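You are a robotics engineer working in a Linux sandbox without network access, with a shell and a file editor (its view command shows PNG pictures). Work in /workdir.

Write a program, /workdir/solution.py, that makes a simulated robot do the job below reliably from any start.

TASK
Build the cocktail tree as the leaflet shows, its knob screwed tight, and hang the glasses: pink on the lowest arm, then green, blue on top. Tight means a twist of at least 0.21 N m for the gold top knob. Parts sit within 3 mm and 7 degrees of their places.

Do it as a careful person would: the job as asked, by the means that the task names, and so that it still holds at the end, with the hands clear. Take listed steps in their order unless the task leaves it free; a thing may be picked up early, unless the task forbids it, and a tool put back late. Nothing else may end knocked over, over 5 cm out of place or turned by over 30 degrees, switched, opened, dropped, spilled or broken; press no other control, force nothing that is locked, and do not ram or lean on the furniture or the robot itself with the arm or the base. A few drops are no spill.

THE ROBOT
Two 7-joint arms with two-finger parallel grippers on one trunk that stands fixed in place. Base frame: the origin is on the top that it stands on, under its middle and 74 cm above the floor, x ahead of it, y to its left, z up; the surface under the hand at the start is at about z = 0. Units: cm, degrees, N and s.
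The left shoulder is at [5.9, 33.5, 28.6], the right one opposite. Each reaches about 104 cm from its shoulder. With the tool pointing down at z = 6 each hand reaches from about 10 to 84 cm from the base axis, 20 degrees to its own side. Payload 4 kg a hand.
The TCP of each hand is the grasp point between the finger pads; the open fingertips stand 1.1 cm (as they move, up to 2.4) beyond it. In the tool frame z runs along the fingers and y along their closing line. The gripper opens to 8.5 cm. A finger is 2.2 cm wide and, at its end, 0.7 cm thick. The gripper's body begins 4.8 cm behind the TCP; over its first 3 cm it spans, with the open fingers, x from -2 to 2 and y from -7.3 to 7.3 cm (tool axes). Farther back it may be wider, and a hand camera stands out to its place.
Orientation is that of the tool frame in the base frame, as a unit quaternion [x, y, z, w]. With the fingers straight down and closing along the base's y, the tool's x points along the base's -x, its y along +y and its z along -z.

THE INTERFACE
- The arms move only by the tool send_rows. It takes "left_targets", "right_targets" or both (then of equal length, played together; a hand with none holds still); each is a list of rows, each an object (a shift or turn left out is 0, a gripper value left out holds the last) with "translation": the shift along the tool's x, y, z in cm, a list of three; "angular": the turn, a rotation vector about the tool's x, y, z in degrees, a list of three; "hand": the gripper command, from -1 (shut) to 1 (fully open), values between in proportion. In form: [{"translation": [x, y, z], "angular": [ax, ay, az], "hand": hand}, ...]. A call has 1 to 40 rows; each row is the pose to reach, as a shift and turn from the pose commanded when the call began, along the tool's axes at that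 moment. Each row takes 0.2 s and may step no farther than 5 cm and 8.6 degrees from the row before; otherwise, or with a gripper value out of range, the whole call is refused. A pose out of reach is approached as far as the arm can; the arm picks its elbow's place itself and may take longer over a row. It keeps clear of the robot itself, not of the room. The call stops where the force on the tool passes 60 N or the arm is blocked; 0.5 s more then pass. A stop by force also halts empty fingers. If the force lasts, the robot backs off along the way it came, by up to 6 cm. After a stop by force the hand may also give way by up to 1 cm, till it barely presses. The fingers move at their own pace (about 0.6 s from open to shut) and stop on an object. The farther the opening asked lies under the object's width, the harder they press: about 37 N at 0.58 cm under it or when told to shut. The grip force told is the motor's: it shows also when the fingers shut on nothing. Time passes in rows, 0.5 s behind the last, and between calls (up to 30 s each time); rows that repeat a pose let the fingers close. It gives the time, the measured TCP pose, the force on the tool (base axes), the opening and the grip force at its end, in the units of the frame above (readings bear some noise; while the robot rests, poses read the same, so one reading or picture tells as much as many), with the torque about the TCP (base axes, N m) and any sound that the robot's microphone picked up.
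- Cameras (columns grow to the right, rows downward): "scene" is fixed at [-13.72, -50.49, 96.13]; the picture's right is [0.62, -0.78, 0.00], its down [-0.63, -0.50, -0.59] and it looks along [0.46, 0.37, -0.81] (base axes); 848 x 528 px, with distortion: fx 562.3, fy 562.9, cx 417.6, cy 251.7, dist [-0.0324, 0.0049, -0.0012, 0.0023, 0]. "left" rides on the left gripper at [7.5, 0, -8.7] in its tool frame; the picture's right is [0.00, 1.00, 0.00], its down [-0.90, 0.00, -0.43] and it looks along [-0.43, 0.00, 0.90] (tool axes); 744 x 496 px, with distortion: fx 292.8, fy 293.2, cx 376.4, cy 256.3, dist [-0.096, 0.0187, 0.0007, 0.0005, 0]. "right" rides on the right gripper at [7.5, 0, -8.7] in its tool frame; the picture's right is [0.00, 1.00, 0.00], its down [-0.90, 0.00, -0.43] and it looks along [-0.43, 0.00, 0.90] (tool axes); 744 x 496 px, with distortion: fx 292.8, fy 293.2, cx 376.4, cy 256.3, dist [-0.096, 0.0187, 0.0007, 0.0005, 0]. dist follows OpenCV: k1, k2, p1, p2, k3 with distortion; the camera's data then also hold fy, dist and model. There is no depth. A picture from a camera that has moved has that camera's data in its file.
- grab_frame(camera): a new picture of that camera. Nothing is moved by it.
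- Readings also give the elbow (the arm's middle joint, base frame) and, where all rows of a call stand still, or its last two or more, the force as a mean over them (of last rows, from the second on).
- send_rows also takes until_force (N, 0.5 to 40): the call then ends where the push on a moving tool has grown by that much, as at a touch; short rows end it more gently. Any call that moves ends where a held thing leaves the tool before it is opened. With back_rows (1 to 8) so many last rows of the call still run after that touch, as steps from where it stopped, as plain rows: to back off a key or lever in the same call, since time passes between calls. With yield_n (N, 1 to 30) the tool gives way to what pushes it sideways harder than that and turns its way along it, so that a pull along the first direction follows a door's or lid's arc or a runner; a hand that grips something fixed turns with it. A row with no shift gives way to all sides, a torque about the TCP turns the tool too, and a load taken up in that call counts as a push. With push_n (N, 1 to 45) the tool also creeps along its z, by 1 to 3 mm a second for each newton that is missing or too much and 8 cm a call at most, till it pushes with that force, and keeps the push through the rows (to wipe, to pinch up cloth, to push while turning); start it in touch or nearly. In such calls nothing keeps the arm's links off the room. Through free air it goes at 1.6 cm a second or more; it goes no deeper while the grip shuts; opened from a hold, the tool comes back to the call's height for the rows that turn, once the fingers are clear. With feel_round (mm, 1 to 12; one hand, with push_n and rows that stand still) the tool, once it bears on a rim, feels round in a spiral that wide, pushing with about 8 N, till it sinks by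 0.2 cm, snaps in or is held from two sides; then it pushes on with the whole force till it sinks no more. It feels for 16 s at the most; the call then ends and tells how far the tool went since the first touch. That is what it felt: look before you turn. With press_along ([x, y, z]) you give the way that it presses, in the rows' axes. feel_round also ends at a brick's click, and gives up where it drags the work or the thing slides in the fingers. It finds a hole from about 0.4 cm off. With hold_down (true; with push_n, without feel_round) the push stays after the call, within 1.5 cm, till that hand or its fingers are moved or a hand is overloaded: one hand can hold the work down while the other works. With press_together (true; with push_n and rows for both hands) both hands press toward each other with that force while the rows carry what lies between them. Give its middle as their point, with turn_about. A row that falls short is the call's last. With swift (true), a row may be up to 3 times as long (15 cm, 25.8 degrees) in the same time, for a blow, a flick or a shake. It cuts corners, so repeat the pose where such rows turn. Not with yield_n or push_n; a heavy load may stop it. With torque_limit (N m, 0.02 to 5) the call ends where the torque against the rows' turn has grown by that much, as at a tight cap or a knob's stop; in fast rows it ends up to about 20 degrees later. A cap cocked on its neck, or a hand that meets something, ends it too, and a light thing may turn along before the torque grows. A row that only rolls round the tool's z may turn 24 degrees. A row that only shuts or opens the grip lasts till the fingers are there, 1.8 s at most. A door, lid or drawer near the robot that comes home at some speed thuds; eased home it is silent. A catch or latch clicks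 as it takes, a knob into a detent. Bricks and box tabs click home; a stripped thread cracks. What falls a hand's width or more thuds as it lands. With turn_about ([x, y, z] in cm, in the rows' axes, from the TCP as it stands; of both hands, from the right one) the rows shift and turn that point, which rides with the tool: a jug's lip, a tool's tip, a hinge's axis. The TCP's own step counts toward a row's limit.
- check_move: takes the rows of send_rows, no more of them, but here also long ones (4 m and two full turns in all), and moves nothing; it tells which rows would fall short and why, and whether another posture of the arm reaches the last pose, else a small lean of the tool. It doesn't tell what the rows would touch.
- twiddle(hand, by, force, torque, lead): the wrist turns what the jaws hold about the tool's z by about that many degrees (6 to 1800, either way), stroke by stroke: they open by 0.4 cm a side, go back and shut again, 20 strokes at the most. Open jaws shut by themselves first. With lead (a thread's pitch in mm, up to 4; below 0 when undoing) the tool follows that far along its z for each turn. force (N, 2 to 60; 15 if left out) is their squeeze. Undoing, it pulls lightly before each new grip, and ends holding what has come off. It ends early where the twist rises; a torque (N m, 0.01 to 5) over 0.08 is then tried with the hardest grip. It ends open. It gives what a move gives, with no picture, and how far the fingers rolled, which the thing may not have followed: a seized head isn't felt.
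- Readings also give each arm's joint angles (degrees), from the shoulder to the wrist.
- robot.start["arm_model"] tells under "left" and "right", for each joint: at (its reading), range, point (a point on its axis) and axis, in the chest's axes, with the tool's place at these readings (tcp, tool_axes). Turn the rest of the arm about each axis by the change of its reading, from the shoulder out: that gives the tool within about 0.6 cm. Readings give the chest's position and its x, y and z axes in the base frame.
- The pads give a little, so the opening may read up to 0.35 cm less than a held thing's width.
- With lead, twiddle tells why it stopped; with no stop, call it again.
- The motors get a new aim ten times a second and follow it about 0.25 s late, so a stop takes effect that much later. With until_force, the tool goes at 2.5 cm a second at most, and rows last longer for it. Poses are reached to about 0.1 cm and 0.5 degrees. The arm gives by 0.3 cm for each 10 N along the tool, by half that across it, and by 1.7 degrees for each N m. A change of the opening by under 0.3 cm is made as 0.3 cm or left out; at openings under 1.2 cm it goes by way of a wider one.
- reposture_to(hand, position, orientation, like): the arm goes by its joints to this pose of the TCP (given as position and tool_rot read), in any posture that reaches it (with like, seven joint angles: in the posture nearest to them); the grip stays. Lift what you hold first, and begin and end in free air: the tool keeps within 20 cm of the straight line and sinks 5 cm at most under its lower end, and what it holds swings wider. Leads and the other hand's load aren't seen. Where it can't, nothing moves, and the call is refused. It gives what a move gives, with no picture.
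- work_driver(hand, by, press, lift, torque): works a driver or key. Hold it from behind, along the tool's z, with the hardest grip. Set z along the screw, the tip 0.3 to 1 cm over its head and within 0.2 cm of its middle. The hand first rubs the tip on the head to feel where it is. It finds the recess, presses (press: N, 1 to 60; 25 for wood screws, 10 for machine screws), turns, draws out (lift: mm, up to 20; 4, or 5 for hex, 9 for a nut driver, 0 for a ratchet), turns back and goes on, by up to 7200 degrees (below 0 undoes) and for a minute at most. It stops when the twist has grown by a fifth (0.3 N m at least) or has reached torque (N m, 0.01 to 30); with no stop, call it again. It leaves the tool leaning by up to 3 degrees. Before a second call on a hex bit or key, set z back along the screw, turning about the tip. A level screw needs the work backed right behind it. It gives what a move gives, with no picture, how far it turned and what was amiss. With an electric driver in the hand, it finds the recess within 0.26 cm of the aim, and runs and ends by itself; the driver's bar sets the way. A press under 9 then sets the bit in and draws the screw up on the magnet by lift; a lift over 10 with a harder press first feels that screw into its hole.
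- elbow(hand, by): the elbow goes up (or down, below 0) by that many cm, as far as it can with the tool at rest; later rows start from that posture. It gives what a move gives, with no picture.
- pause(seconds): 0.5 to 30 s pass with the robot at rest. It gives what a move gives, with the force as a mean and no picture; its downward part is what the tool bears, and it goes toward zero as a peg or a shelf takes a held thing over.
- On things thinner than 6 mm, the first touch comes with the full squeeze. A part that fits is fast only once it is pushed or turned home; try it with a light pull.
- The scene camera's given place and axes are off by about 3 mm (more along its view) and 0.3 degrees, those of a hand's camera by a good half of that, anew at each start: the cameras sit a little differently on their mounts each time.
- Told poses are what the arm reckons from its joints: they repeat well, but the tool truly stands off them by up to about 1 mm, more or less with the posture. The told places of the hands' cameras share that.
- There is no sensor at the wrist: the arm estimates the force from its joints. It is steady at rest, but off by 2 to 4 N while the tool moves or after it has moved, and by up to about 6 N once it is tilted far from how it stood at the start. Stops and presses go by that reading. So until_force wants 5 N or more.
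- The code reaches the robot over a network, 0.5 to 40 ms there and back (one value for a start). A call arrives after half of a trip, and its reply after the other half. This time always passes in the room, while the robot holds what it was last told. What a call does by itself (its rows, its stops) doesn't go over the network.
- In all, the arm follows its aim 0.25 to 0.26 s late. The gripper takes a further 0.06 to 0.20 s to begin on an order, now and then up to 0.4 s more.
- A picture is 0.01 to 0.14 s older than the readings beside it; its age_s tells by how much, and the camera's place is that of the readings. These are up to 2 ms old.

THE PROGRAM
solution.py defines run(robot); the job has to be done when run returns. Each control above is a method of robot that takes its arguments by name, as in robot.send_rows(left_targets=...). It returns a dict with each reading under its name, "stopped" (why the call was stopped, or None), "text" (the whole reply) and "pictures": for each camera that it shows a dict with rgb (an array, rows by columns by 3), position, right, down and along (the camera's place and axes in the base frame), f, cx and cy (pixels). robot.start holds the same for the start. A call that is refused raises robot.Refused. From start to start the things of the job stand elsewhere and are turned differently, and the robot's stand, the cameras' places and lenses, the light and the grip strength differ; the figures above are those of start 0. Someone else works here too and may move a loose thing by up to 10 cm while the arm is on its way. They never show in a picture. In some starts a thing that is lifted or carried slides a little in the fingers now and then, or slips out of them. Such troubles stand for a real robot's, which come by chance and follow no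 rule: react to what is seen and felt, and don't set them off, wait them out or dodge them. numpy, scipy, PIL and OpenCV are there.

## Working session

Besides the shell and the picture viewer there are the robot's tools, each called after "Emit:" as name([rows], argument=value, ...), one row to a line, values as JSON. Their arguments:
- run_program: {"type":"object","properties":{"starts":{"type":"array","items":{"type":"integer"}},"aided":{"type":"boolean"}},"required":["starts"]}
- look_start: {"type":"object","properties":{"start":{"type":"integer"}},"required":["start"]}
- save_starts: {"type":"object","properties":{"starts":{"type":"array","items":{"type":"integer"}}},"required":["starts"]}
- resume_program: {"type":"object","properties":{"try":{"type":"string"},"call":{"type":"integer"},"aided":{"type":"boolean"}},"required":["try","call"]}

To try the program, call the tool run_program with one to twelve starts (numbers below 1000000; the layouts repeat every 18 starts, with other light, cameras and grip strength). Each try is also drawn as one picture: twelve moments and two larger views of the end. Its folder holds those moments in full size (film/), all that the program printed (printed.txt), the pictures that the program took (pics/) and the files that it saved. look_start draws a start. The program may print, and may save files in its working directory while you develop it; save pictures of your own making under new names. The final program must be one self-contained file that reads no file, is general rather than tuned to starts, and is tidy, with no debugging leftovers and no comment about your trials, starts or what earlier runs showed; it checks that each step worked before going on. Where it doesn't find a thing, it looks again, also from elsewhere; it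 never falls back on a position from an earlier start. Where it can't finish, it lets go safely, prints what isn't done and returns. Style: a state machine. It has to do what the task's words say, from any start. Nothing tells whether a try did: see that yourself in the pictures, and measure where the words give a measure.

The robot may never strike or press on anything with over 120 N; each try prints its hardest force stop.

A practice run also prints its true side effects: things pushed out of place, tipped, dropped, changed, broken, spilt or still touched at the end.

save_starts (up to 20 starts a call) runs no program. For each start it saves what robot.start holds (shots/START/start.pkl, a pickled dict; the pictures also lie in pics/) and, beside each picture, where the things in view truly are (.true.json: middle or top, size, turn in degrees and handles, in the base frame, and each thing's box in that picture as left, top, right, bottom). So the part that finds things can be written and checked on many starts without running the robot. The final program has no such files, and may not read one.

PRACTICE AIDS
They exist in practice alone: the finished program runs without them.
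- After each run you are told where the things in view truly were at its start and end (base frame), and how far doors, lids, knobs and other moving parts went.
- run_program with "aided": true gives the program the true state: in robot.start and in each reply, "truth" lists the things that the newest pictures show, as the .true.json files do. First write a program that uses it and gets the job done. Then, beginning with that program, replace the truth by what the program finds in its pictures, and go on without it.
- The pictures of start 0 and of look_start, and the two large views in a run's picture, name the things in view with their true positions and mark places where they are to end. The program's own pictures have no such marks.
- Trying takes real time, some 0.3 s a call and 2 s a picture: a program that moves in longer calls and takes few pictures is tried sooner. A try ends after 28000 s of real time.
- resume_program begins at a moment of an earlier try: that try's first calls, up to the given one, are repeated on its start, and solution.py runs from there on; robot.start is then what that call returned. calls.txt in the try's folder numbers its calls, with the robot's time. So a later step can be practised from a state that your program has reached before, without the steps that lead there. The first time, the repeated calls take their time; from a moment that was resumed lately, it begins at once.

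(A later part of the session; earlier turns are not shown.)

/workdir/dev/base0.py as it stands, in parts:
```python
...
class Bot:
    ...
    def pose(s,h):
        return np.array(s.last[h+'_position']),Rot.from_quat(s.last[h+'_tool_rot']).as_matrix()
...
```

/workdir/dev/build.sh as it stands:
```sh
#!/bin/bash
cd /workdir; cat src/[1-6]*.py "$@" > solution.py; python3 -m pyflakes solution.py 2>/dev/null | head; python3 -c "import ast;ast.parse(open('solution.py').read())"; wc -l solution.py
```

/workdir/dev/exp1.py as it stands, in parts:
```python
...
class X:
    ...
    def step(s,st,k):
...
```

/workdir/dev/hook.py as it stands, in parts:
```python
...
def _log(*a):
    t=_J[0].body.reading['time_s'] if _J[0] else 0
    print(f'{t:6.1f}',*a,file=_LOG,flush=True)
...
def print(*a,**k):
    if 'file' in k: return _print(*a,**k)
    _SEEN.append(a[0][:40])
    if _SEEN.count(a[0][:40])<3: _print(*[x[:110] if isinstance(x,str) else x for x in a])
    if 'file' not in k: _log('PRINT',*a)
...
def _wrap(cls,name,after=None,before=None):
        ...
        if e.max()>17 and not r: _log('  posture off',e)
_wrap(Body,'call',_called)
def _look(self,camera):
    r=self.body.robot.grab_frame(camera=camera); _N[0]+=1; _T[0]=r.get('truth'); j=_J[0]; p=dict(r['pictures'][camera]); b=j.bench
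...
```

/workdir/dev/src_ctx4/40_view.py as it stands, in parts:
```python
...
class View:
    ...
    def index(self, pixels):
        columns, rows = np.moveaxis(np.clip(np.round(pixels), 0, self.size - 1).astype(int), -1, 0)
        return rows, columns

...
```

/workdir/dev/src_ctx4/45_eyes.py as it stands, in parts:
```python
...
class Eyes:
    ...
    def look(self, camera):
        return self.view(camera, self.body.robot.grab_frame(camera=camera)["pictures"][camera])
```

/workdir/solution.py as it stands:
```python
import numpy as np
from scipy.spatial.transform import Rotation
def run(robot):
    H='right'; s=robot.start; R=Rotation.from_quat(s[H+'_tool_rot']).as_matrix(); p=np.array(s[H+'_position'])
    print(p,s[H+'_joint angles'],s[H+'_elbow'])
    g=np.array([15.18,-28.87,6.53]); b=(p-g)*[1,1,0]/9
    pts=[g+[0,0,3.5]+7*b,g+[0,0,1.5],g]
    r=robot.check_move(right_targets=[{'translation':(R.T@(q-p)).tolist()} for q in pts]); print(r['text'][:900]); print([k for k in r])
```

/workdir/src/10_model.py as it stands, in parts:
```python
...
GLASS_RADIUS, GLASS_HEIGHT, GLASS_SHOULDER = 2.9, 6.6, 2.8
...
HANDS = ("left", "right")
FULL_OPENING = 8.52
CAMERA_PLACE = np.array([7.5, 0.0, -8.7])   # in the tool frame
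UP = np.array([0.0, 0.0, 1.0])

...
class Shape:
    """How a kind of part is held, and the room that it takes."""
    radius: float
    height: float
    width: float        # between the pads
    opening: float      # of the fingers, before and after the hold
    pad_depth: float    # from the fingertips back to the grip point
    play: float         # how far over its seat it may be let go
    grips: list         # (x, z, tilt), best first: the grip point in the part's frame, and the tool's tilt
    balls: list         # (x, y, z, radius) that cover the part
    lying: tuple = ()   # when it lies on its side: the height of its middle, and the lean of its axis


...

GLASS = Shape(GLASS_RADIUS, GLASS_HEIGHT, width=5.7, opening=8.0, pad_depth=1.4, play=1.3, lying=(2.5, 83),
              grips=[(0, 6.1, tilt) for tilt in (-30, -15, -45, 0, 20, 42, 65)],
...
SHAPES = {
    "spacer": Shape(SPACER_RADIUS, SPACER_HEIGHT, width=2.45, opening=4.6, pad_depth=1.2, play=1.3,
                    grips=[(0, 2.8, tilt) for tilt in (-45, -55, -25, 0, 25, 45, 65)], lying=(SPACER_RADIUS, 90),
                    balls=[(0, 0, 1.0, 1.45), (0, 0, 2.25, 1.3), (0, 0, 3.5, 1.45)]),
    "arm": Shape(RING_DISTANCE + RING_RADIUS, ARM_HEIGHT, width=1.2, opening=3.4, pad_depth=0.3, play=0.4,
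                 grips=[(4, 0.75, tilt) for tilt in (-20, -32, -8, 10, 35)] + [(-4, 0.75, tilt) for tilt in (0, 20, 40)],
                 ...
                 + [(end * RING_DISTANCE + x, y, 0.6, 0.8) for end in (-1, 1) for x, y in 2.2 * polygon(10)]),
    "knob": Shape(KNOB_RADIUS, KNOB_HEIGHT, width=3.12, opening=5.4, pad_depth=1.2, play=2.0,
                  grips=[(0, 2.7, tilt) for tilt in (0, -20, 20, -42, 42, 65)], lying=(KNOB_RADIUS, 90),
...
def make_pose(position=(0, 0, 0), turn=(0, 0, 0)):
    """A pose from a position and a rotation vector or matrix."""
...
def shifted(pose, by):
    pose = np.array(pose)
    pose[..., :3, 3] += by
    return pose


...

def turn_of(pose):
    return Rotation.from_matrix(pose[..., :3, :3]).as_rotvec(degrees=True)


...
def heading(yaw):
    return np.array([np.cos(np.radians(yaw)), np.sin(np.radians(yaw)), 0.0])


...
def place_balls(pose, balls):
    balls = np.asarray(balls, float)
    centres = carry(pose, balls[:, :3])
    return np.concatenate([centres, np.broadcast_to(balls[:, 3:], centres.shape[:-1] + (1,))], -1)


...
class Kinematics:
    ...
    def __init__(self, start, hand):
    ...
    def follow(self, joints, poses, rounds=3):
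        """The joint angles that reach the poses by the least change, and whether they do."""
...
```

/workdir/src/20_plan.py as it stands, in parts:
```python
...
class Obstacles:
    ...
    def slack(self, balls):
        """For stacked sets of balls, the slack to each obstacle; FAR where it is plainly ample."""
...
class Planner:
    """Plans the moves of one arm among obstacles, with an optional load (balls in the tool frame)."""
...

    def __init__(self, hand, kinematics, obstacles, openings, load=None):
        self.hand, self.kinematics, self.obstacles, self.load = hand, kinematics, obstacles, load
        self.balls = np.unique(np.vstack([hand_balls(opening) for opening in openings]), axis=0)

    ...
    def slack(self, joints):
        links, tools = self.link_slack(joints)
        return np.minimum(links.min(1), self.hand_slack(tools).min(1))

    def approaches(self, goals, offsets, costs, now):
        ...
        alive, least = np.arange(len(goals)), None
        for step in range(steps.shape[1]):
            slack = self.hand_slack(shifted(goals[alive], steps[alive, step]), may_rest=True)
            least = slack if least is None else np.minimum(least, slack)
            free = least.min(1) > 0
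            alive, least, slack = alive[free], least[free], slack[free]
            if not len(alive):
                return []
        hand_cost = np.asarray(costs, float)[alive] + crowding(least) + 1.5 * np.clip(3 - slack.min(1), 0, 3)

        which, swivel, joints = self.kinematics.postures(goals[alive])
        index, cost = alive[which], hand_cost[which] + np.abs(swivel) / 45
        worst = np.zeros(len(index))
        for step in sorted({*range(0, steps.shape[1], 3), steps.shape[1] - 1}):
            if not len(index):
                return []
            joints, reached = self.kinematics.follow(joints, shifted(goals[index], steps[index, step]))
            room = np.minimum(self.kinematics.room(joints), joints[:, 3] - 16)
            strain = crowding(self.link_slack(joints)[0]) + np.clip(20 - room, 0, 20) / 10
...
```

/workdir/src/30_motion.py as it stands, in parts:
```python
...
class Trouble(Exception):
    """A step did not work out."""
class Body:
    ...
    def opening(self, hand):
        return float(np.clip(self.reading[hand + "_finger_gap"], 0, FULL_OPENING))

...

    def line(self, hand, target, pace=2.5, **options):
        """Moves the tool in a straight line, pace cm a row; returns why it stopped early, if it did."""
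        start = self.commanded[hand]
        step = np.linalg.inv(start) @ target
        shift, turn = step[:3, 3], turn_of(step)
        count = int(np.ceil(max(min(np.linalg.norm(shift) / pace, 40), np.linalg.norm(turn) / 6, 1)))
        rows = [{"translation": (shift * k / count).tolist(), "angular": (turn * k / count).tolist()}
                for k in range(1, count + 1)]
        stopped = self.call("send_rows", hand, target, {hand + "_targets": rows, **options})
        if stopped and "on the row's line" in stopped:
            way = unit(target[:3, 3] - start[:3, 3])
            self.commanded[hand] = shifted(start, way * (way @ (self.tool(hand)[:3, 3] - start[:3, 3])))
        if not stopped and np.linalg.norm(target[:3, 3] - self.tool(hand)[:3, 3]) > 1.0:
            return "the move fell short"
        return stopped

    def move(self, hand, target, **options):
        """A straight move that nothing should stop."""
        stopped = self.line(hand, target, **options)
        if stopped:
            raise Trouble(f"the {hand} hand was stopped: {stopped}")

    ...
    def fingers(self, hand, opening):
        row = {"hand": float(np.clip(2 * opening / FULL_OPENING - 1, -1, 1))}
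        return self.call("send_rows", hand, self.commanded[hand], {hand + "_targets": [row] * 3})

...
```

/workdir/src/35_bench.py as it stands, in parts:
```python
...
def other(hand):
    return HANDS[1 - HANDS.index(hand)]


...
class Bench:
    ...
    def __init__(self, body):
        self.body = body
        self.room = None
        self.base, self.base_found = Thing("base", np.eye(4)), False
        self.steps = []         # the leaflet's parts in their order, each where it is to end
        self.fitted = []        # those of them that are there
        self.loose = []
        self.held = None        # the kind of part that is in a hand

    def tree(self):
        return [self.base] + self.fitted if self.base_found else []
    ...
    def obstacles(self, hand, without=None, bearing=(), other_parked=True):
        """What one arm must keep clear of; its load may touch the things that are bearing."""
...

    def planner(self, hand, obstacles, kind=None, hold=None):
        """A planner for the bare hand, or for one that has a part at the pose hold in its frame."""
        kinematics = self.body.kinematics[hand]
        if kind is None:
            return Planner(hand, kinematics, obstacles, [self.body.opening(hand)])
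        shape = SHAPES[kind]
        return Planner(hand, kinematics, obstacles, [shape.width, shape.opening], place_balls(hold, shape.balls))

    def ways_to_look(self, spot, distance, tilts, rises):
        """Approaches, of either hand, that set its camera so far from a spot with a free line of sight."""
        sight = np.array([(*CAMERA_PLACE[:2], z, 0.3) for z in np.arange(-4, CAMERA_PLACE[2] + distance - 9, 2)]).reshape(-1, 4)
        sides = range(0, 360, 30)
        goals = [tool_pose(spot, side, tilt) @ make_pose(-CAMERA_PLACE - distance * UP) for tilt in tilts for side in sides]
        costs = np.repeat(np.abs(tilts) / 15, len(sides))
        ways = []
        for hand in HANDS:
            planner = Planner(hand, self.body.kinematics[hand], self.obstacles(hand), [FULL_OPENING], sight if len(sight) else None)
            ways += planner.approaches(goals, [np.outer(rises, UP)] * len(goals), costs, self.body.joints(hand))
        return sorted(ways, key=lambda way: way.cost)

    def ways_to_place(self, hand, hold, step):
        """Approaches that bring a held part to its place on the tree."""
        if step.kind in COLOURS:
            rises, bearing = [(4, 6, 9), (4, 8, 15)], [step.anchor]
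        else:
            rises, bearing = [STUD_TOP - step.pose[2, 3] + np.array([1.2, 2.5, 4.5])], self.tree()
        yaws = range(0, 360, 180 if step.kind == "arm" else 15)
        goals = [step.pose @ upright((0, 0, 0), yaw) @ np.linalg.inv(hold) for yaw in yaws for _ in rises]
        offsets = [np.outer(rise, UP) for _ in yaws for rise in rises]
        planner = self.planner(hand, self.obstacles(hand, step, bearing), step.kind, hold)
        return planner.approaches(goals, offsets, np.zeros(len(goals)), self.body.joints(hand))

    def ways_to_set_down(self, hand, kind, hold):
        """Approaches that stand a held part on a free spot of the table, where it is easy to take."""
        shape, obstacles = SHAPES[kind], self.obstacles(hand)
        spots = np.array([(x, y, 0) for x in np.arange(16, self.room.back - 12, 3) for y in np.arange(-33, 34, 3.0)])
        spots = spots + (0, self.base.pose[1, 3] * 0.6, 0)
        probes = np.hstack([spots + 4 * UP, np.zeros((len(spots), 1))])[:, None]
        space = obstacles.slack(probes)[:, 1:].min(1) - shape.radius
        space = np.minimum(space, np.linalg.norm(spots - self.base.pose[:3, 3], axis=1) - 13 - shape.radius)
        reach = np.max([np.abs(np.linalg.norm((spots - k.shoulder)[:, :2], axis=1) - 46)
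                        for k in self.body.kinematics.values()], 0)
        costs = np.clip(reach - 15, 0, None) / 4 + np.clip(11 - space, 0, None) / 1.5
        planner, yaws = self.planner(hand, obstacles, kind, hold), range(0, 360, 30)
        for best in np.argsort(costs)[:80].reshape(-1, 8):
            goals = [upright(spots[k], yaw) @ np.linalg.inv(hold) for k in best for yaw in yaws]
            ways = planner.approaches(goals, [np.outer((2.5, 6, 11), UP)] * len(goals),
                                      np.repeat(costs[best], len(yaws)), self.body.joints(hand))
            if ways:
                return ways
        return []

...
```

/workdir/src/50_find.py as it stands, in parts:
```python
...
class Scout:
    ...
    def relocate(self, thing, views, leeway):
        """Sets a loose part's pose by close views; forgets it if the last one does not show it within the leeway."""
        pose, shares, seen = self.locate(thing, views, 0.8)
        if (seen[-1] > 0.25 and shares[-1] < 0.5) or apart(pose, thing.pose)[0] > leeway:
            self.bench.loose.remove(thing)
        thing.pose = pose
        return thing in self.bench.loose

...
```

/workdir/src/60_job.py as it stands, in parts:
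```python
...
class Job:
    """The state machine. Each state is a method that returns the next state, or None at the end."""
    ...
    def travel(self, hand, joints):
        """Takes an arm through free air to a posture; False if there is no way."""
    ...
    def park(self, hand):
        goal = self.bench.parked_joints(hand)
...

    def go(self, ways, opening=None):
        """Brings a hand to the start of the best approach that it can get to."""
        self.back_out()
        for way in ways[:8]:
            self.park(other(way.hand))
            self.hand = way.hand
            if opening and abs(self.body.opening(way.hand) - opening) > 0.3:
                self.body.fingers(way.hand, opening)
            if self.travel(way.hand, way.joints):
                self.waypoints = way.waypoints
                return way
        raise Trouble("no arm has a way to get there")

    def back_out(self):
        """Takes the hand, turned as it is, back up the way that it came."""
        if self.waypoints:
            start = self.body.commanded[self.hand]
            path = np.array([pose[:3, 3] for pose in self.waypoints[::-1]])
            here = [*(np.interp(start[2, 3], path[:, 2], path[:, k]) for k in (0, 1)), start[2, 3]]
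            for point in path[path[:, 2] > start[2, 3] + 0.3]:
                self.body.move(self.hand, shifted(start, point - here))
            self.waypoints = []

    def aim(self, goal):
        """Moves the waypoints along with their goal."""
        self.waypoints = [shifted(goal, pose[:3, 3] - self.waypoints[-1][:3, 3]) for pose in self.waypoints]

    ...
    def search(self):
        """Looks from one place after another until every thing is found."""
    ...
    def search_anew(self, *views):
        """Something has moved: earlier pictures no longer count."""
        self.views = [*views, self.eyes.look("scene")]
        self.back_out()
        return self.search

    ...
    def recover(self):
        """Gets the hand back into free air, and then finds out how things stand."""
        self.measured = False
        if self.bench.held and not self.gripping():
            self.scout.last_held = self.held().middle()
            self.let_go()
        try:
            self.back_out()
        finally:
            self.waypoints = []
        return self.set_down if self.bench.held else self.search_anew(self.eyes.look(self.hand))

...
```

```bash
cd /workdir && cat > dev/ed.py <<'EOF'
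def sub(path, old, new):
    path='/workdir/src/'+path if '/' not in path else path
    s=open(path).read(); assert s.count(old)==1,(path,old,s.count(old)); open(path,'w').write(s.replace(old,new))
def between(path, a, b, new):
    path='/workdir/src/'+path if '/' not in path else path
    s=open(path).read(); i=s.index(a); j=s.index(b,i) if b else len(s); open(path,'w').write(s[:i]+new+s[j:])
EOF
cd dev && python3 - <<'EOF'
from ed import *
m='10_model.py'
sub(m,"pad_depth=1.4, play=1.3","pad_depth=1.4, play=2.4")
sub(m,"pad_depth=1.2, play=1.3","pad_depth=1.2, play=3.0")
sub(m,"pad_depth=1.2, play=2.0","pad_depth=1.2, play=3.0")
sub(m,"# how far over its seat it may be let go","# how far over its seat the hand may stop: the part may have slid down in the fingers")
sub(m,"FULL_OPENING = 8.52\n","FULL_OPENING = 8.52\nHOVER = 2.5     # a held part is lowered by feel from so high over what it could meet\n")
c='35_bench.py'
sub(c,"rises, bearing = [(4, 6, 9), (4, 8, 15)], [step.anchor]","rises, bearing = GLASS_SHOULDER + np.array([(HOVER, 4, 6.5), (HOVER, 6, 12)]), [step.anchor]")
sub(c,"np.array([1.2, 2.5, 4.5])","np.array([HOVER, 3.5, 5])")
sub(c,"np.outer((2.5, 6, 11), UP)","np.outer((HOVER, 6, 11), UP)")
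sub(c,"        self.held = None        # the kind of part that is in a hand\n","        self.held = None        # the kind of part that is in a hand\n        self.shunned = {hand: [] for hand in HANDS}     # tool poses at which a hand had trouble\n")
between(c,"    def planner(self","    def ways_to_look",'''    def planner(self, hand, obstacles, kind=None, hold=None):
        """A planner for the bare hand, or for one that has a part at the pose hold in its frame."""
        openings, load = [self.body.opening(hand)], None
        if kind:
            openings, load = [SHAPES[kind].width, SHAPES[kind].opening], place_balls(hold, SHAPES[kind].balls)
        return Planner(hand, self.body.kinematics[hand], obstacles, self.shunned[hand], openings, load)

''')
sub(c,"planner = Planner(hand, self.body.kinematics[hand], self.obstacles(hand), [FULL_OPENING], sight if len(sight) else None)",
"planner = Planner(hand, self.body.kinematics[hand], self.obstacles(hand), self.shunned[hand], [FULL_OPENING],\n                              sight if len(sight) else None)")
p='20_plan.py'
sub(p,'''    def __init__(self, hand, kinematics, obstacles, openings, load=None):
        self.hand, self.kinematics, self.obstacles, self.load = hand, kinematics, obstacles, load
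''','''    def __init__(self, hand, kinematics, obstacles, shunned, openings, load=None):
        self.hand, self.kinematics, self.obstacles, self.shunned, self.load = hand, kinematics, obstacles, shunned, load
''')
sub(p,"1.5 * np.clip(3 - slack.min(1), 0, 3)\n","1.5 * np.clip(3 - slack.min(1), 0, 3)\n        hand_cost += 3 * sum(alike(goals[alive], pose) for pose in self.shunned)\n")
sub(m,'''def turn_of(pose):''','''def alike(poses, pose):
    """Whether poses, which may be stacked, are much the same as another."""
    change = np.linalg.inv(pose) @ poses
    return (np.linalg.norm(change[..., :3, 3], axis=-1) < 3) & (np.linalg.norm(turn_of(change), axis=-1) < 25)


def turn_of(pose):''')
b='30_motion.py'
sub(b,'''    def line(self''','''    def reaches(self, hand, poses):
        """Whether the arm can take the tool through these poses from where it is."""
        steps = np.linalg.inv(self.commanded[hand]) @ poses
        rows = [{"translation": step[:3, 3].tolist(), "angular": turn_of(step).tolist()} for step in steps]
        return "would fall short" not in self.robot.check_move(**{hand + "_targets": rows})["text"]

    def line(self''')
J='60_job.py'
between(J,"    def go(self","    def back_out",'''    def go(self, ways, opening=None):
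        """Brings a hand to the start of the best approach that it can get to and follow."""
        self.back_out()
        for _ in range(min(8, len(ways))):
            way, *ways = ways
            self.park(other(way.hand))
            self.hand, goal = way.hand, way.waypoints[-1]
            if opening and abs(self.body.opening(way.hand) - opening) > 0.3:
                self.body.fingers(way.hand, opening)
            if not self.travel(way.hand, way.joints):
                continue
            if self.body.reaches(way.hand, way.waypoints[1:]):
                self.waypoints = way.waypoints
                return way
            self.bench.shunned[way.hand].append(goal)
            ways = sorted(ways, key=lambda rest: rest.hand == way.hand and alike(rest.waypoints[-1], goal))
        raise Trouble("no arm has a way to get there")

''')
sub(J,'''        self.measured = False
        if self.bench.held and not''','''        self.measured = False
        self.bench.shunned[self.hand] += self.waypoints[-1:]
        if self.bench.held and not''')
sub('/workdir/dev/hook.py',"_wrap(Body,'call',_called)","_wrap(Body,'call',_called)\n_wrap(Body,'reaches',lambda b,r,*a:(_N.__setitem__(0,_N[0]+1),r or _log('  UNREACHABLE')))")
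EOF
cd ..; dev/build.sh dev/hook.py; grep -h -B3 "no longer under" runs/019*/log.txt | grep relocate | cut -c1-150; python3 - <<'EOF'
import glob,re,collections,numpy as np
D=collections.defaultdict(list); K=[]
for f in glob.glob('runs/019_*/log.txt'):
    st=None; kz=[]
    for l in open(f):
        m=re.search(r'== (\w+) (\w*)',l)
        if m:
            if kz: K.append(kz); kz=[]
            st=(m[1],m[2]); continue
        m=re.search(r'relocate True.*moved ([\d.]+) \[([\d. ]+)\] \[([\d. ]+)\]',l)
        if m and st[0]=='grip': D[st[1] if st[1] in('arm','spacer','knob') else 'glass'].append((float(m[1]),float(m[2]),float(m[3])))
        m=re.search(r'send_rows \w+ \[([^\]]+)\]',l)
        if m and st==('insert','knob'): kz.append(float(m[1].split()[2]))
for k,v in D.items():
    v=np.array(v); print(k,len(v),'moved',np.sort(v[:,0])[-5:],'share',np.sort(v[:,1])[:4],'seen',np.sort(v[:,2])[[0,len(v)//2]])
print([np.round(np.array(k)-k[0],2).tolist() for k in K])
EOF
for f in runs/019*/log.txt; do grep twiddle $f | sed -E "s/.*rolled: ([0-9.-]+)'(.*)/\1\2/; s/, 'strokes: [0-9]+'//; s/, 'stopped: the twist at the wrist rose to the torque asked for'/T/; s/\]//" | tr '\n' ' '; echo; done
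```

```text
1939 solution.py
 153.2   #95 relocate False spacer [58.75 20.13  0.  ] moved 0.02 [0.49] [0.98] err [ 0.05  0.03 -0.05] yaw -151.0 tilt 0
 188.9   #116 relocate False arm [11.55 22.46  0.  ] moved 1.08 [0.08] [0.54] err [ 7.85 -2.54  0.  ] yaw 171.0 tilt 0
spacer 37 moved [0.16 0.17 0.2  0.24 0.29] share [0.66 0.81 0.83 0.86] seen [0.43 1.  ]
arm 38 moved [0.06 0.06 0.06 0.06 0.09] share [0.8  0.85 0.88 0.88] seen [0.44 0.54]
knob 12 moved [0.04 0.04 0.05 0.07 0.08] share [0.74 0.76 0.83 0.87] seen [0.99 1.  ]
glass 70 moved [0.13 0.16 0.16 0.18 0.19] share [0.86 0.88 0.89 0.9 ] seen [0.96 1.  ]
[[0.0, 0.01, -0.44, -0.44], [0.0, 0.0, -0.43, -0.43], [0.0, 0.0, 0.01, 0.01, -0.41, -0.41], [0.0, 0.0, -0.43, -0.43], [0.0, 0.0, 0.02, 0.02, -0.46, -0.46], [0.0, 0.0, -0.42, -0.42], [0.0, 0.0, -0.41, -0.41], [0.0, 0.0, -0.43, -0.43], [0.0, 0.0, -0.4, -0.4], [0.0, 0.0, -0.44, -0.44], [0.0, -0.01, -0.47, -0.47], [0.0, 0.0, -0.41, -0.41]]
900.0 740.0 541.0T 1.0T 
900.0 730.0 540.0T 1.0T 
900.0 720.0 510.0, 'stopped: it turns too hard, or the strokes slip, at about 0.33 N m' 17.0T 2.0T 
900.0 740.0 500.0T 1.0T 
870.0 720.0 578.0T 1.0T 
790.0 720.0 656.0T 1.0T 
870.0 720.0 579.0T 2.0T 
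900.0 710.0 553.0T 1.0T 
900.0 730.0 552.0T 1.0T 
890.0 720.0 553.0T 1.0T 
900.0 800.0 476.0T 1.0T 
730.0 770.0 681.0T 1.0T 
```

```bash
cd /workdir/dev && python3 - <<'EOF'
from ed import *
J='60_job.py'
sub(J,'''        self.views = [*views, self.eyes.look("scene")]
        self.back_out()
''','''        self.views = [*views, self.eyes.look("scene")]
        self.retreat()
''')
sub(J,'''    def aim(self, goal):''','''    def retreat(self):
        """Backs out of work that went wrong, and prefers another way from now on."""
        self.bench.shunned[self.hand] += self.waypoints[-1:]
        try:
            self.back_out()
        finally:
            self.waypoints = []

    def aim(self, goal):''')
sub(J,"        self.bench.shunned[self.hand] += self.waypoints[-1:]\n        if self.bench.held and not","        if self.bench.held and not")
sub(J,'''        try:
            self.back_out()
        finally:
            self.waypoints = []
        return self.set_down if''','''        self.retreat()
        return self.set_down if''')
sub('50_find.py',"(seen[-1] > 0.25 and shares[-1] < 0.5)","(seen[-1] > 0.25 and shares[-1] < 0.45)")
EOF
cat > stressA.py <<'EOF'
# ======== stress: topple the first spacer, knob and one glass; aim errors
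_done=set(); _carry=Job.carry; _rng=[None]
def _topple(self):
    k=self.bench.held; key='glass' if k in COLOURS else k
    if _rng[0] is None: _rng[0]=np.random.default_rng(int(abs(self.bench.base.pose[0,3])*1000))
    if key!='arm' and key not in _done and (key=='knob' or _rng[0].random()<0.5):
        _done.add(key); b=self.body; h=self.hand
        b.move(h,shifted(b.commanded[h],UP*2.5))
        s=-1 if b.commanded[h][2,0]>0.2 else 1
        P=b.commanded[h]@self.hold
        turn=make_pose(P[:3,3]+UP*3)@make_pose(turn=b.commanded[h][:3,1]*40*(1 if b.commanded[h][2,0]<0 else -1))@make_pose(-P[:3,3]-UP*3)
        T=turn@b.commanded[h]
        if abs(T[2,2])<abs(b.commanded[h][2,2])-0.3 or (T[2,2]>-0.6): T=np.linalg.inv(turn)@b.commanded[h]
        b.line(h,T); b.fingers(h,FULL_OPENING); b.line(h,shifted(b.commanded[h],UP*6))
        raise Trouble('STRESS toppled '+k)
    return _carry(self)
Job.carry=_topple
_ins=Job.insert
def _offset(self):
    if _rng[0].random()<0.5:
        a=_rng[0].uniform(0,360); o=heading(a)*_rng[0].uniform(0.3,0.7)*(1.4 if self.step.kind in COLOURS else 1); _log('  STRESS offset',o)
        self.body.move(self.hand,shifted(self.body.commanded[self.hand],o))
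    return _ins(self)
Job.insert=_offset
EOF
cd .. && dev/build.sh dev/hook.py dev/stressA.py
```

```text
1967 solution.py
```

Emit:
run_program(starts=[11,0,2,5,7,9], aided=true)

```text
start 11: the program ran to its end; ended at 326 s after 223 calls; force stops 0; side effects: none; picture: runs/021_start11/film.png
truly, at the start (base frame, cm): tree base middle [35.4, -24.3, 10.3], turned 50.0 degrees; short black spacer middle [38.9, -40.3, 2.3], turned -107.0 degrees; gold tree arm middle [11.5, 13.1, 0.6], turned -18.0 degrees; pink tasting glass middle [57.3, -20.8, 3.3], turned -125.0 degrees; short black spacer middle [49.9, -55.9, 2.3], turned 174.0 degrees; gold tree arm middle [30.8, 7.8, 0.6], turned -86.0 degrees; green tasting glass middle [15.2, -29.0, 3.3], turned 8.0 degrees; green tasting glass middle [34.6, -50.9, 3.3], turned 30.0 degrees; short black spacer middle [20.2, -41.9, 2.3], turned -137.0 degrees; gold tree arm middle [41.0, 7.9, 0.6], turned -84.0 degrees; blue tasting glass middle [49.0, -46.7, 3.3], turned -129.0 degrees; blue tasting glass middle [56.0, -32.2, 3.3], turned -111.0 degrees; gold top knob middle [13.8, -59.9, 2.2], turned -81.0 degrees; leaflet middle [58.9, 13.0, 13.3], turned -90.0 degrees
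truly, at the end (base frame, cm): tree base middle [35.4, -24.3, 10.3], turned 50.0 degrees; short black spacer middle [35.4, -24.3, 4.7], turned -72.0 degrees; gold tree arm middle [35.5, -24.3, 13.2], turned -11.0 degrees; pink tasting glass middle [10.7, -18.9, 3.3], turned 52.0 degrees; pink tasting glass middle [57.3, -20.8, 3.3], turned -125.0 degrees; short black spacer middle [35.4, -24.4, 10.4], turned -136.0 degrees; gold tree arm middle [35.4, -24.3, 7.5], turned -70.0 degrees; green tasting glass middle [15.2, -29.0, 3.3], turned 8.0 degrees; green tasting glass middle [34.6, -50.9, 3.3], turned 30.0 degrees; short black spacer middle [18.2, -40.0, 1.3], turned -154.0 degrees; gold tree arm middle [40.0, 0.6, 0.6], turned -62.0 degrees; blue tasting glass middle [49.0, -46.7, 3.3], turned -129.0 degrees; blue tasting glass middle [56.0, -32.2, 3.3], turned -111.0 degrees; gold top knob middle [13.8, -59.9, 2.2], turned -81.0 degrees
Setback: STRESS toppled spacer.
Setback: the right arm was stopped on its way: stopped (right hand): the held thing left the tool; the command
Setback: no arm has a way to get there.
Setback: no arm has a way to get there.
Not done: fit a spacer, fit a arm, fit a knob, fit a pink, fit a pink, fit a green, fit a green, fit a blue, fit a blue,

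start 0: the program ran to its end; ended at 1717 s after 1378 calls; force stops 0; side effects: none; picture: runs/021_start0/film.png
truly, at the start (base frame, cm): tree base middle [42.7, 1.9, 10.3], turned -1.0 degrees; short black spacer middle [35.6, -16.8, 2.3], turned -168.0 degrees; gold tree arm middle [9.5, 20.8, 0.6], turned 14.0 degrees; pink tasting glass middle [59.3, -19.0, 3.3], turned -126.0 degrees; pink tasting glass middle [34.6, -26.3, 3.3], turned 53.0 degrees; short black spacer middle [13.0, -38.5, 2.3], turned 26.0 degrees; gold tree arm middle [30.4, 28.7, 0.6], turned -106.0 degrees; green tasting glass middle [29.0, -49.3, 3.3], turned -100.0 degrees; green tasting glass middle [47.4, -44.5, 3.3], turned -173.0 degrees; short black spacer middle [29.6, -10.6, 2.3], turned -100.0 degrees; gold tree arm middle [41.3, 33.6, 0.6], turned -85.0 degrees; blue tasting glass middle [25.0, -19.1, 3.3], turned -158.0 degrees; blue tasting glass middle [17.8, 3.6, 3.3], turned -120.0 degrees; gold top knob middle [32.0, -36.4, 2.2], turned 70.0 degrees; leaflet middle [57.8, 36.9, 13.3], turned -91.0 degrees
truly, at the end (base frame, cm): tree base middle [42.7, 1.9, 10.3], turned -1.0 degrees; gold tree arm middle [42.7, 1.8, 18.9], turned 60.0 degrees; pink tasting glass middle [59.3, -19.0, 3.3], turned -126.0 degrees; pink tasting glass middle [34.6, -26.3, 3.3], turned 53.0 degrees; short black spacer middle [42.7, 1.9, 16.1], turned 14.0 degrees; gold tree arm middle [42.7, 1.9, 7.5], turned 119.0 degrees; green tasting glass middle [29.0, -49.3, 3.3], turned -100.0 degrees; green tasting glass middle [47.4, -44.5, 3.3], turned -173.0 degrees; gold tree arm middle [42.7, 1.8, 13.2], turned 179.0 degrees; blue tasting glass middle [25.0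, -19.1, 3.3], turned -158.0 degrees; blue tasting glass middle [19.0, 4.1, 3.3], turned -105.0 degrees; gold top knob middle [28.6, 10.4, 1.6], turned -97.0 degrees
truly, parts that move: door turns from 0 (shut) to 100 (open) degrees: 0 at the start, 0 to 0 on the way, 0 at the end
Setback: STRESS toppled spacer.
The arm is no longer under the hand.
Setback: STRESS toppled knob.
A part is no longer where it was.
Setback: the knob does not go down to its seat.
Setback: the knob does not go down to its seat.
Setback: the knob is not on the stud.
Not done: fit a knob, fit a pink, fit a pink, fit a green, fit a green, fit a blue, fit a blue, tighten the knob

start 2: the program ran to its end; ended at 1173 s after 649 calls; force stops 0; side effects: none; picture: runs/021_start2/film.png
truly, at the start (base frame, cm): tree base middle [25.8, 20.9, 10.3], turned 66.0 degrees; short black spacer middle [46.1, 15.3, 2.3], turned 1.0 degrees; gold tree arm middle [7.6, 53.6, 0.6], turned 166.0 degrees; pink tasting glass middle [27.0, 0.8, 3.3], turned 141.0 degrees; pink tasting glass middle [36.2, 3.3, 3.3], turned -4.0 degrees; short black spacer middle [32.4, -14.8, 2.3], turned -157.0 degrees; gold tree arm middle [30.0, 46.7, 0.6], turned -73.0 degrees; green tasting glass middle [13.8, -2.0, 3.3], turned -11.0 degrees; green tasting glass middle [45.1, 8.5, 3.3], turned 151.0 degrees; short black spacer middle [19.8, -12.7, 2.3], turned 174.0 degrees; gold tree arm middle [42.6, 49.7, 0.6], turned -94.0 degrees; blue tasting glass middle [49.6, -22.4, 3.3], turned 160.0 degrees; blue tasting glass middle [51.4, 23.0, 3.3], turned 69.0 degrees; gold top knob middle [42.6, -5.1, 2.2], turned -115.0 degrees; leaflet middle [58.4, 54.2, 13.3], turned -91.0 degrees
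truly, at the end (base frame, cm): tree base middle [25.8, 20.9, 10.3], turned 66.0 degrees; short black spacer middle [25.7, 20.9, 16.0], turned 7.0 degrees; gold tree arm middle [25.8, 20.9, 18.9], turned -54.0 degrees; pink tasting glass middle [17.4, 20.0, 8.6], turned -17.0 degrees; pink tasting glass middle [34.4, 21.6, 8.6], turned 0.0 degrees; short black spacer middle [25.8, 20.9, 10.3], turned 156.0 degrees; gold tree arm middle [25.8, 20.8, 13.2], turned 66.0 degrees; green tasting glass middle [22.2, 13.1, 14.3], turned -142.0 degrees; green tasting glass middle [29.3, 28.5, 14.3], turned -113.0 degrees; short black spacer middle [25.8, 20.9, 4.6], turned 135.0 degrees; gold tree arm middle [25.8, 20.9, 7.5], turned -175.0 degrees; blue tasting glass middle [30.6, 13.9, 20.0], turned -120.0 degrees; blue tasting glass middle [20.9, 27.8, 20.0], turned 104.0 degrees; gold top knob middle [25.8, 20.9, 21.6], turned -5.0 degrees
Setback: STRESS toppled spacer.
Setback: the arm does not go down to its seat.
Setback: STRESS toppled knob.
Setback: the left hand was stopped: the move fell short.
Setback: STRESS toppled pink.
The tree is built, its knob is tight and the glasses hang.

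start 5: the program ran to its end; ended at 226 s after 138 calls; force stops 0; side effects: none; picture: runs/021_start5/film.png
truly, at the start (base frame, cm): tree base middle [29.6, 31.8, 10.3], turned -14.0 degrees; short black spacer middle [25.4, 9.4, 2.3], turned 11.0 degrees; gold tree arm middle [7.7, 50.1, 0.6], turned -64.0 degrees; pink tasting glass middle [44.7, 31.2, 3.3], turned 20.0 degrees; pink tasting glass middle [56.4, 17.0, 3.3], turned -84.0 degrees; short black spacer middle [39.4, -11.9, 2.3], turned -77.0 degrees; gold tree arm middle [29.2, 63.3, 0.6], turned 101.0 degrees; green tasting glass middle [17.7, 14.2, 3.3], turned 72.0 degrees; green tasting glass middle [46.9, -3.3, 3.3], turned -176.0 degrees; short black spacer middle [5.6, 13.4, 2.3], turned -32.0 degrees; gold tree arm middle [40.0, 60.7, 0.6], turned -80.0 degrees; blue tasting glass middle [8.0, 6.8, 3.3], turned 174.0 degrees; blue tasting glass middle [33.5, 13.5, 3.3], turned 124.0 degrees; gold top knob middle [35.6, -1.4, 2.2], turned -20.0 degrees; leaflet middle [57.7, 62.3, 13.3], turned -86.0 degrees
truly, at the end (base frame, cm): tree base middle [29.6, 31.8, 10.3], turned -14.0 degrees; short black spacer middle [29.6, 31.8, 4.7], turned 43.0 degrees; gold tree arm middle [7.7, 50.1, 0.6], turned -64.0 degrees; pink tasting glass middle [44.7, 31.2, 3.3], turned 20.0 degrees; pink tasting glass middle [56.4, 17.0, 3.3], turned -84.0 degrees; short black spacer middle [39.2, -10.8, 1.2], turned -70.0 degrees; gold tree arm middle [29.2, 63.3, 0.6], turned 101.0 degrees; green tasting glass middle [17.7, 14.2, 3.3], turned 72.0 degrees; green tasting glass middle [46.9, -3.3, 3.3], turned -176.0 degrees; short black spacer middle [5.6, 13.4, 2.3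], turned -32.0 degrees; gold tree arm middle [29.6, 31.8, 7.5], turned 46.0 degrees; blue tasting glass middle [8.0, 6.8, 3.3], turned 174.0 degrees; blue tasting glass middle [33.5, 13.5, 3.3], turned 124.0 degrees; gold top knob middle [35.6, -1.4, 2.2], turned -20.0 degrees
Setback: STRESS toppled spacer.
Setback: no arm has a way to get there.
Setback: no arm has a way to get there.
Not done: fit a spacer, fit a arm, fit a spacer, fit a arm, fit a knob, fit a pink, fit a pink, fit a green, fit a green

start 7: the program ran to its end; ended at 337 s after 214 calls; force stops 0; side effects: none; picture: runs/021_start7/film.png
truly, at the start (base frame, cm): tree base middle [20.0, 23.7, 10.3], turned -6.0 degrees; short black spacer middle [15.7, -5.9, 2.3], turned -70.0 degrees; gold tree arm middle [17.6, 50.8, 0.6], turned -118.0 degrees; pink tasting glass middle [36.5, -0.6, 3.3], turned -88.0 degrees; pink tasting glass middle [55.7, 19.9, 3.3], turned 154.0 degrees; short black spacer middle [50.2, 8.0, 2.3], turned 132.0 degrees; gold tree arm middle [30.4, 50.3, 0.6], turned -87.0 degrees; green tasting glass middle [41.4, 12.2, 3.3], turned 92.0 degrees; green tasting glass middle [10.9, -20.1, 3.3], turned -108.0 degrees; short black spacer middle [63.5, -4.0, 2.3], turned -156.0 degrees; gold tree arm middle [43.1, 47.0, 0.6], turned -88.0 degrees; blue tasting glass middle [13.8, 5.7, 3.3], turned -99.0 degrees; blue tasting glass middle [39.3, -12.2, 3.3], turned 94.0 degrees; gold top knob middle [26.7, -6.1, 2.2], turned -26.0 degrees; leaflet middle [58.0, 52.6, 13.3], turned -90.0 degrees
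truly, at the end (base frame, cm): tree base middle [20.0, 23.7, 10.3], turned -6.0 degrees; short black spacer middle [20.0, 23.7, 4.7], turned -122.0 degrees; gold tree arm middle [20.0, 23.7, 13.2], turned 114.0 degrees; short black spacer middle [50.9, 8.1, 1.3], turned -178.0 degrees; gold tree arm middle [20.0, 23.7, 7.5], turned -126.0 degrees; green tasting glass middle [41.4, 12.2, 3.3], turned 92.0 degrees; short black spacer middle [19.9, 23.7, 10.4], turned -56.0 degrees; gold tree arm middle [43.1, 47.0, 0.6], turned -88.0 degrees; blue tasting glass middle [13.8, 5.7, 3.3], turned -99.0 degrees; blue tasting glass middle [39.3, -12.2, 3.3], turned 94.0 degrees
Setback: STRESS toppled spacer.
Setback: no arm has a way to get there.
Setback: no arm has a way to get there.
Not done: fit a spacer, fit a arm, fit a knob, fit a pink, fit a pink, fit a green, fit a green, fit a blue, fit a blue,

start 9: the program ran to its end; ended at 326 s after 190 calls; force stops 0; side effects: none; picture: runs/021_start9/film.png
truly, at the start (base frame, cm): tree base middle [31.4, -6.1, 10.3], turned 91.0 degrees; short black spacer middle [34.2, -33.8, 2.3], turned 158.0 degrees; gold tree arm middle [11.1, 6.5, 0.6], turned -88.0 degrees; pink tasting glass middle [50.8, -19.2, 3.3], turned 79.0 degrees; pink tasting glass middle [56.9, -35.9, 3.3], turned 100.0 degrees; short black spacer middle [19.6, -41.0, 2.3], turned -80.0 degrees; gold tree arm middle [32.8, 16.8, 0.6], turned -85.0 degrees; green tasting glass middle [24.5, -31.5, 3.3], turned -18.0 degrees; green tasting glass middle [12.3, -13.9, 3.3], turned -152.0 degrees; short black spacer middle [45.6, -51.1, 2.3], turned 4.0 degrees; gold tree arm middle [42.2, 22.0, 0.6], turned -84.0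 degrees; blue tasting glass middle [28.8, -57.3, 3.3], turned -30.0 degrees; blue tasting glass middle [34.1, -25.5, 3.3], turned -39.0 degrees; gold top knob middle [26.1, -42.6, 2.2], turned -36.0 degrees; leaflet middle [58.1, 25.3, 13.3], turned -89.0 degrees; leaflet middle [58.9, -83.0, 13.3], turned -90.0 degrees
truly, at the end (base frame, cm): tree base middle [31.4, -6.1, 10.3], turned 91.0 degrees; short black spacer middle [31.4, -6.0, 4.7], turned 159.0 degrees; gold tree arm middle [11.1, 6.5, 0.6], turned -88.0 degrees; pink tasting glass middle [50.8, -19.2, 3.3], turned 79.0 degrees; pink tasting glass middle [56.9, -35.9, 3.3], turned 100.0 degrees; short black spacer middle [19.6, -41.0, 2.3], turned -80.0 degrees; gold tree arm middle [31.4, -6.1, 7.5], turned 151.0 degrees; green tasting glass middle [24.5, -31.5, 3.3], turned -18.0 degrees; green tasting glass middle [12.3, -13.9, 3.3], turned -152.0 degrees; short black spacer middle [45.1, -49.8, 1.3], turned 4.0 degrees; gold tree arm middle [42.2, 22.0, 0.6], turned -84.0 degrees; blue tasting glass middle [28.8, -57.3, 3.3], turned -30.0 degrees; blue tasting glass middle [34.1, -25.5, 3.3], turned -39.0 degrees; gold top knob middle [26.1, -42.6, 2.2], turned -36.0 degrees
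Setback: STRESS toppled spacer.
Setback: the arm does not go down to its seat.
Setback: no arm has a way to get there.
Setback: no arm has a way to get there.
Not done: fit a spacer, fit a arm, fit a spacer, fit a arm, fit a knob, fit a pink, fit a pink, fit a green, fit a green
```

```bash
cd /workdir; ls; ls runs | tail -30; wc -l src/*.py; cat dev/build.sh; cat dev/stressA.py; cat dev/lg.sh
```

```text
dev
pics
runs
shots
solution.py
src
start0
014_start3
014_start4
014_start5
014_start6
014_start7
014_start8
014_start9
015_start10
016_start0
017_start8
018_start0
019_start10
019_start11
019_start12
019_start13
019_start14
019_start15
019_start16
019_start17
019_start3
019_start4
019_start6
019_start8
020_start11
021_start0
021_start11
021_start2
021_start5
021_start7
021_start9
  276 src/10_model.py
  116 src/15_looks.py
  253 src/20_plan.py
  127 src/30_motion.py
  221 src/35_bench.py
  171 src/40_view.py
   37 src/45_eyes.py
  298 src/50_find.py
  382 src/60_job.py
 1881 total
#!/bin/bash
cd /workdir; cat src/[1-6]*.py "$@" > solution.py; python3 -m pyflakes solution.py 2>/dev/null | head; python3 -c "import ast;ast.parse(open('solution.py').read())"; wc -l solution.py
# ======== stress: topple the first spacer, knob and one glass; aim errors
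_done=set(); _carry=Job.carry; _rng=[None]
def _topple(self):
    k=self.bench.held; key='glass' if k in COLOURS else k
    if _rng[0] is None: _rng[0]=np.random.default_rng(int(abs(self.bench.base.pose[0,3])*1000))
    if key!='arm' and key not in _done and (key=='knob' or _rng[0].random()<0.5):
        _done.add(key); b=self.body; h=self.hand
        b.move(h,shifted(b.commanded[h],UP*2.5))
        s=-1 if b.commanded[h][2,0]>0.2 else 1
        P=b.commanded[h]@self.hold
        turn=make_pose(P[:3,3]+UP*3)@make_pose(turn=b.commanded[h][:3,1]*40*(1 if b.commanded[h][2,0]<0 else -1))@make_pose(-P[:3,3]-UP*3)
        T=turn@b.commanded[h]
        if abs(T[2,2])<abs(b.commanded[h][2,2])-0.3 or (T[2,2]>-0.6): T=np.linalg.inv(turn)@b.commanded[h]
        b.line(h,T); b.fingers(h,FULL_OPENING); b.line(h,shifted(b.commanded[h],UP*6))
        raise Trouble('STRESS toppled '+k)
    return _carry(self)
Job.carry=_topple
_ins=Job.insert
def _offset(self):
    if _rng[0].random()<0.5:
        a=_rng[0].uniform(0,360); o=heading(a)*_rng[0].uniform(0.3,0.7)*(1.4 if self.step.kind in COLOURS else 1); _log('  STRESS offset',o)
        self.body.move(self.hand,shifted(self.body.commanded[self.hand],o))
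    return _ins(self)
Job.insert=_offset
#!/bin/bash
# lg.sh run before after [n-th PRINT]
f=$(ls -d /workdir/runs/$1* | tail -1)/log.txt; n=$(grep -n "PRINT" $f | sed -n ${4:-1}p | cut -d: -f1)
sed -n $((n>$2?n-$2:1)),$((n+$3))p $f | sed "s/; the commanded pose.*//; s/the force on the tool changed by as much as was asked/TOUCH/" | cut -c1-230
```

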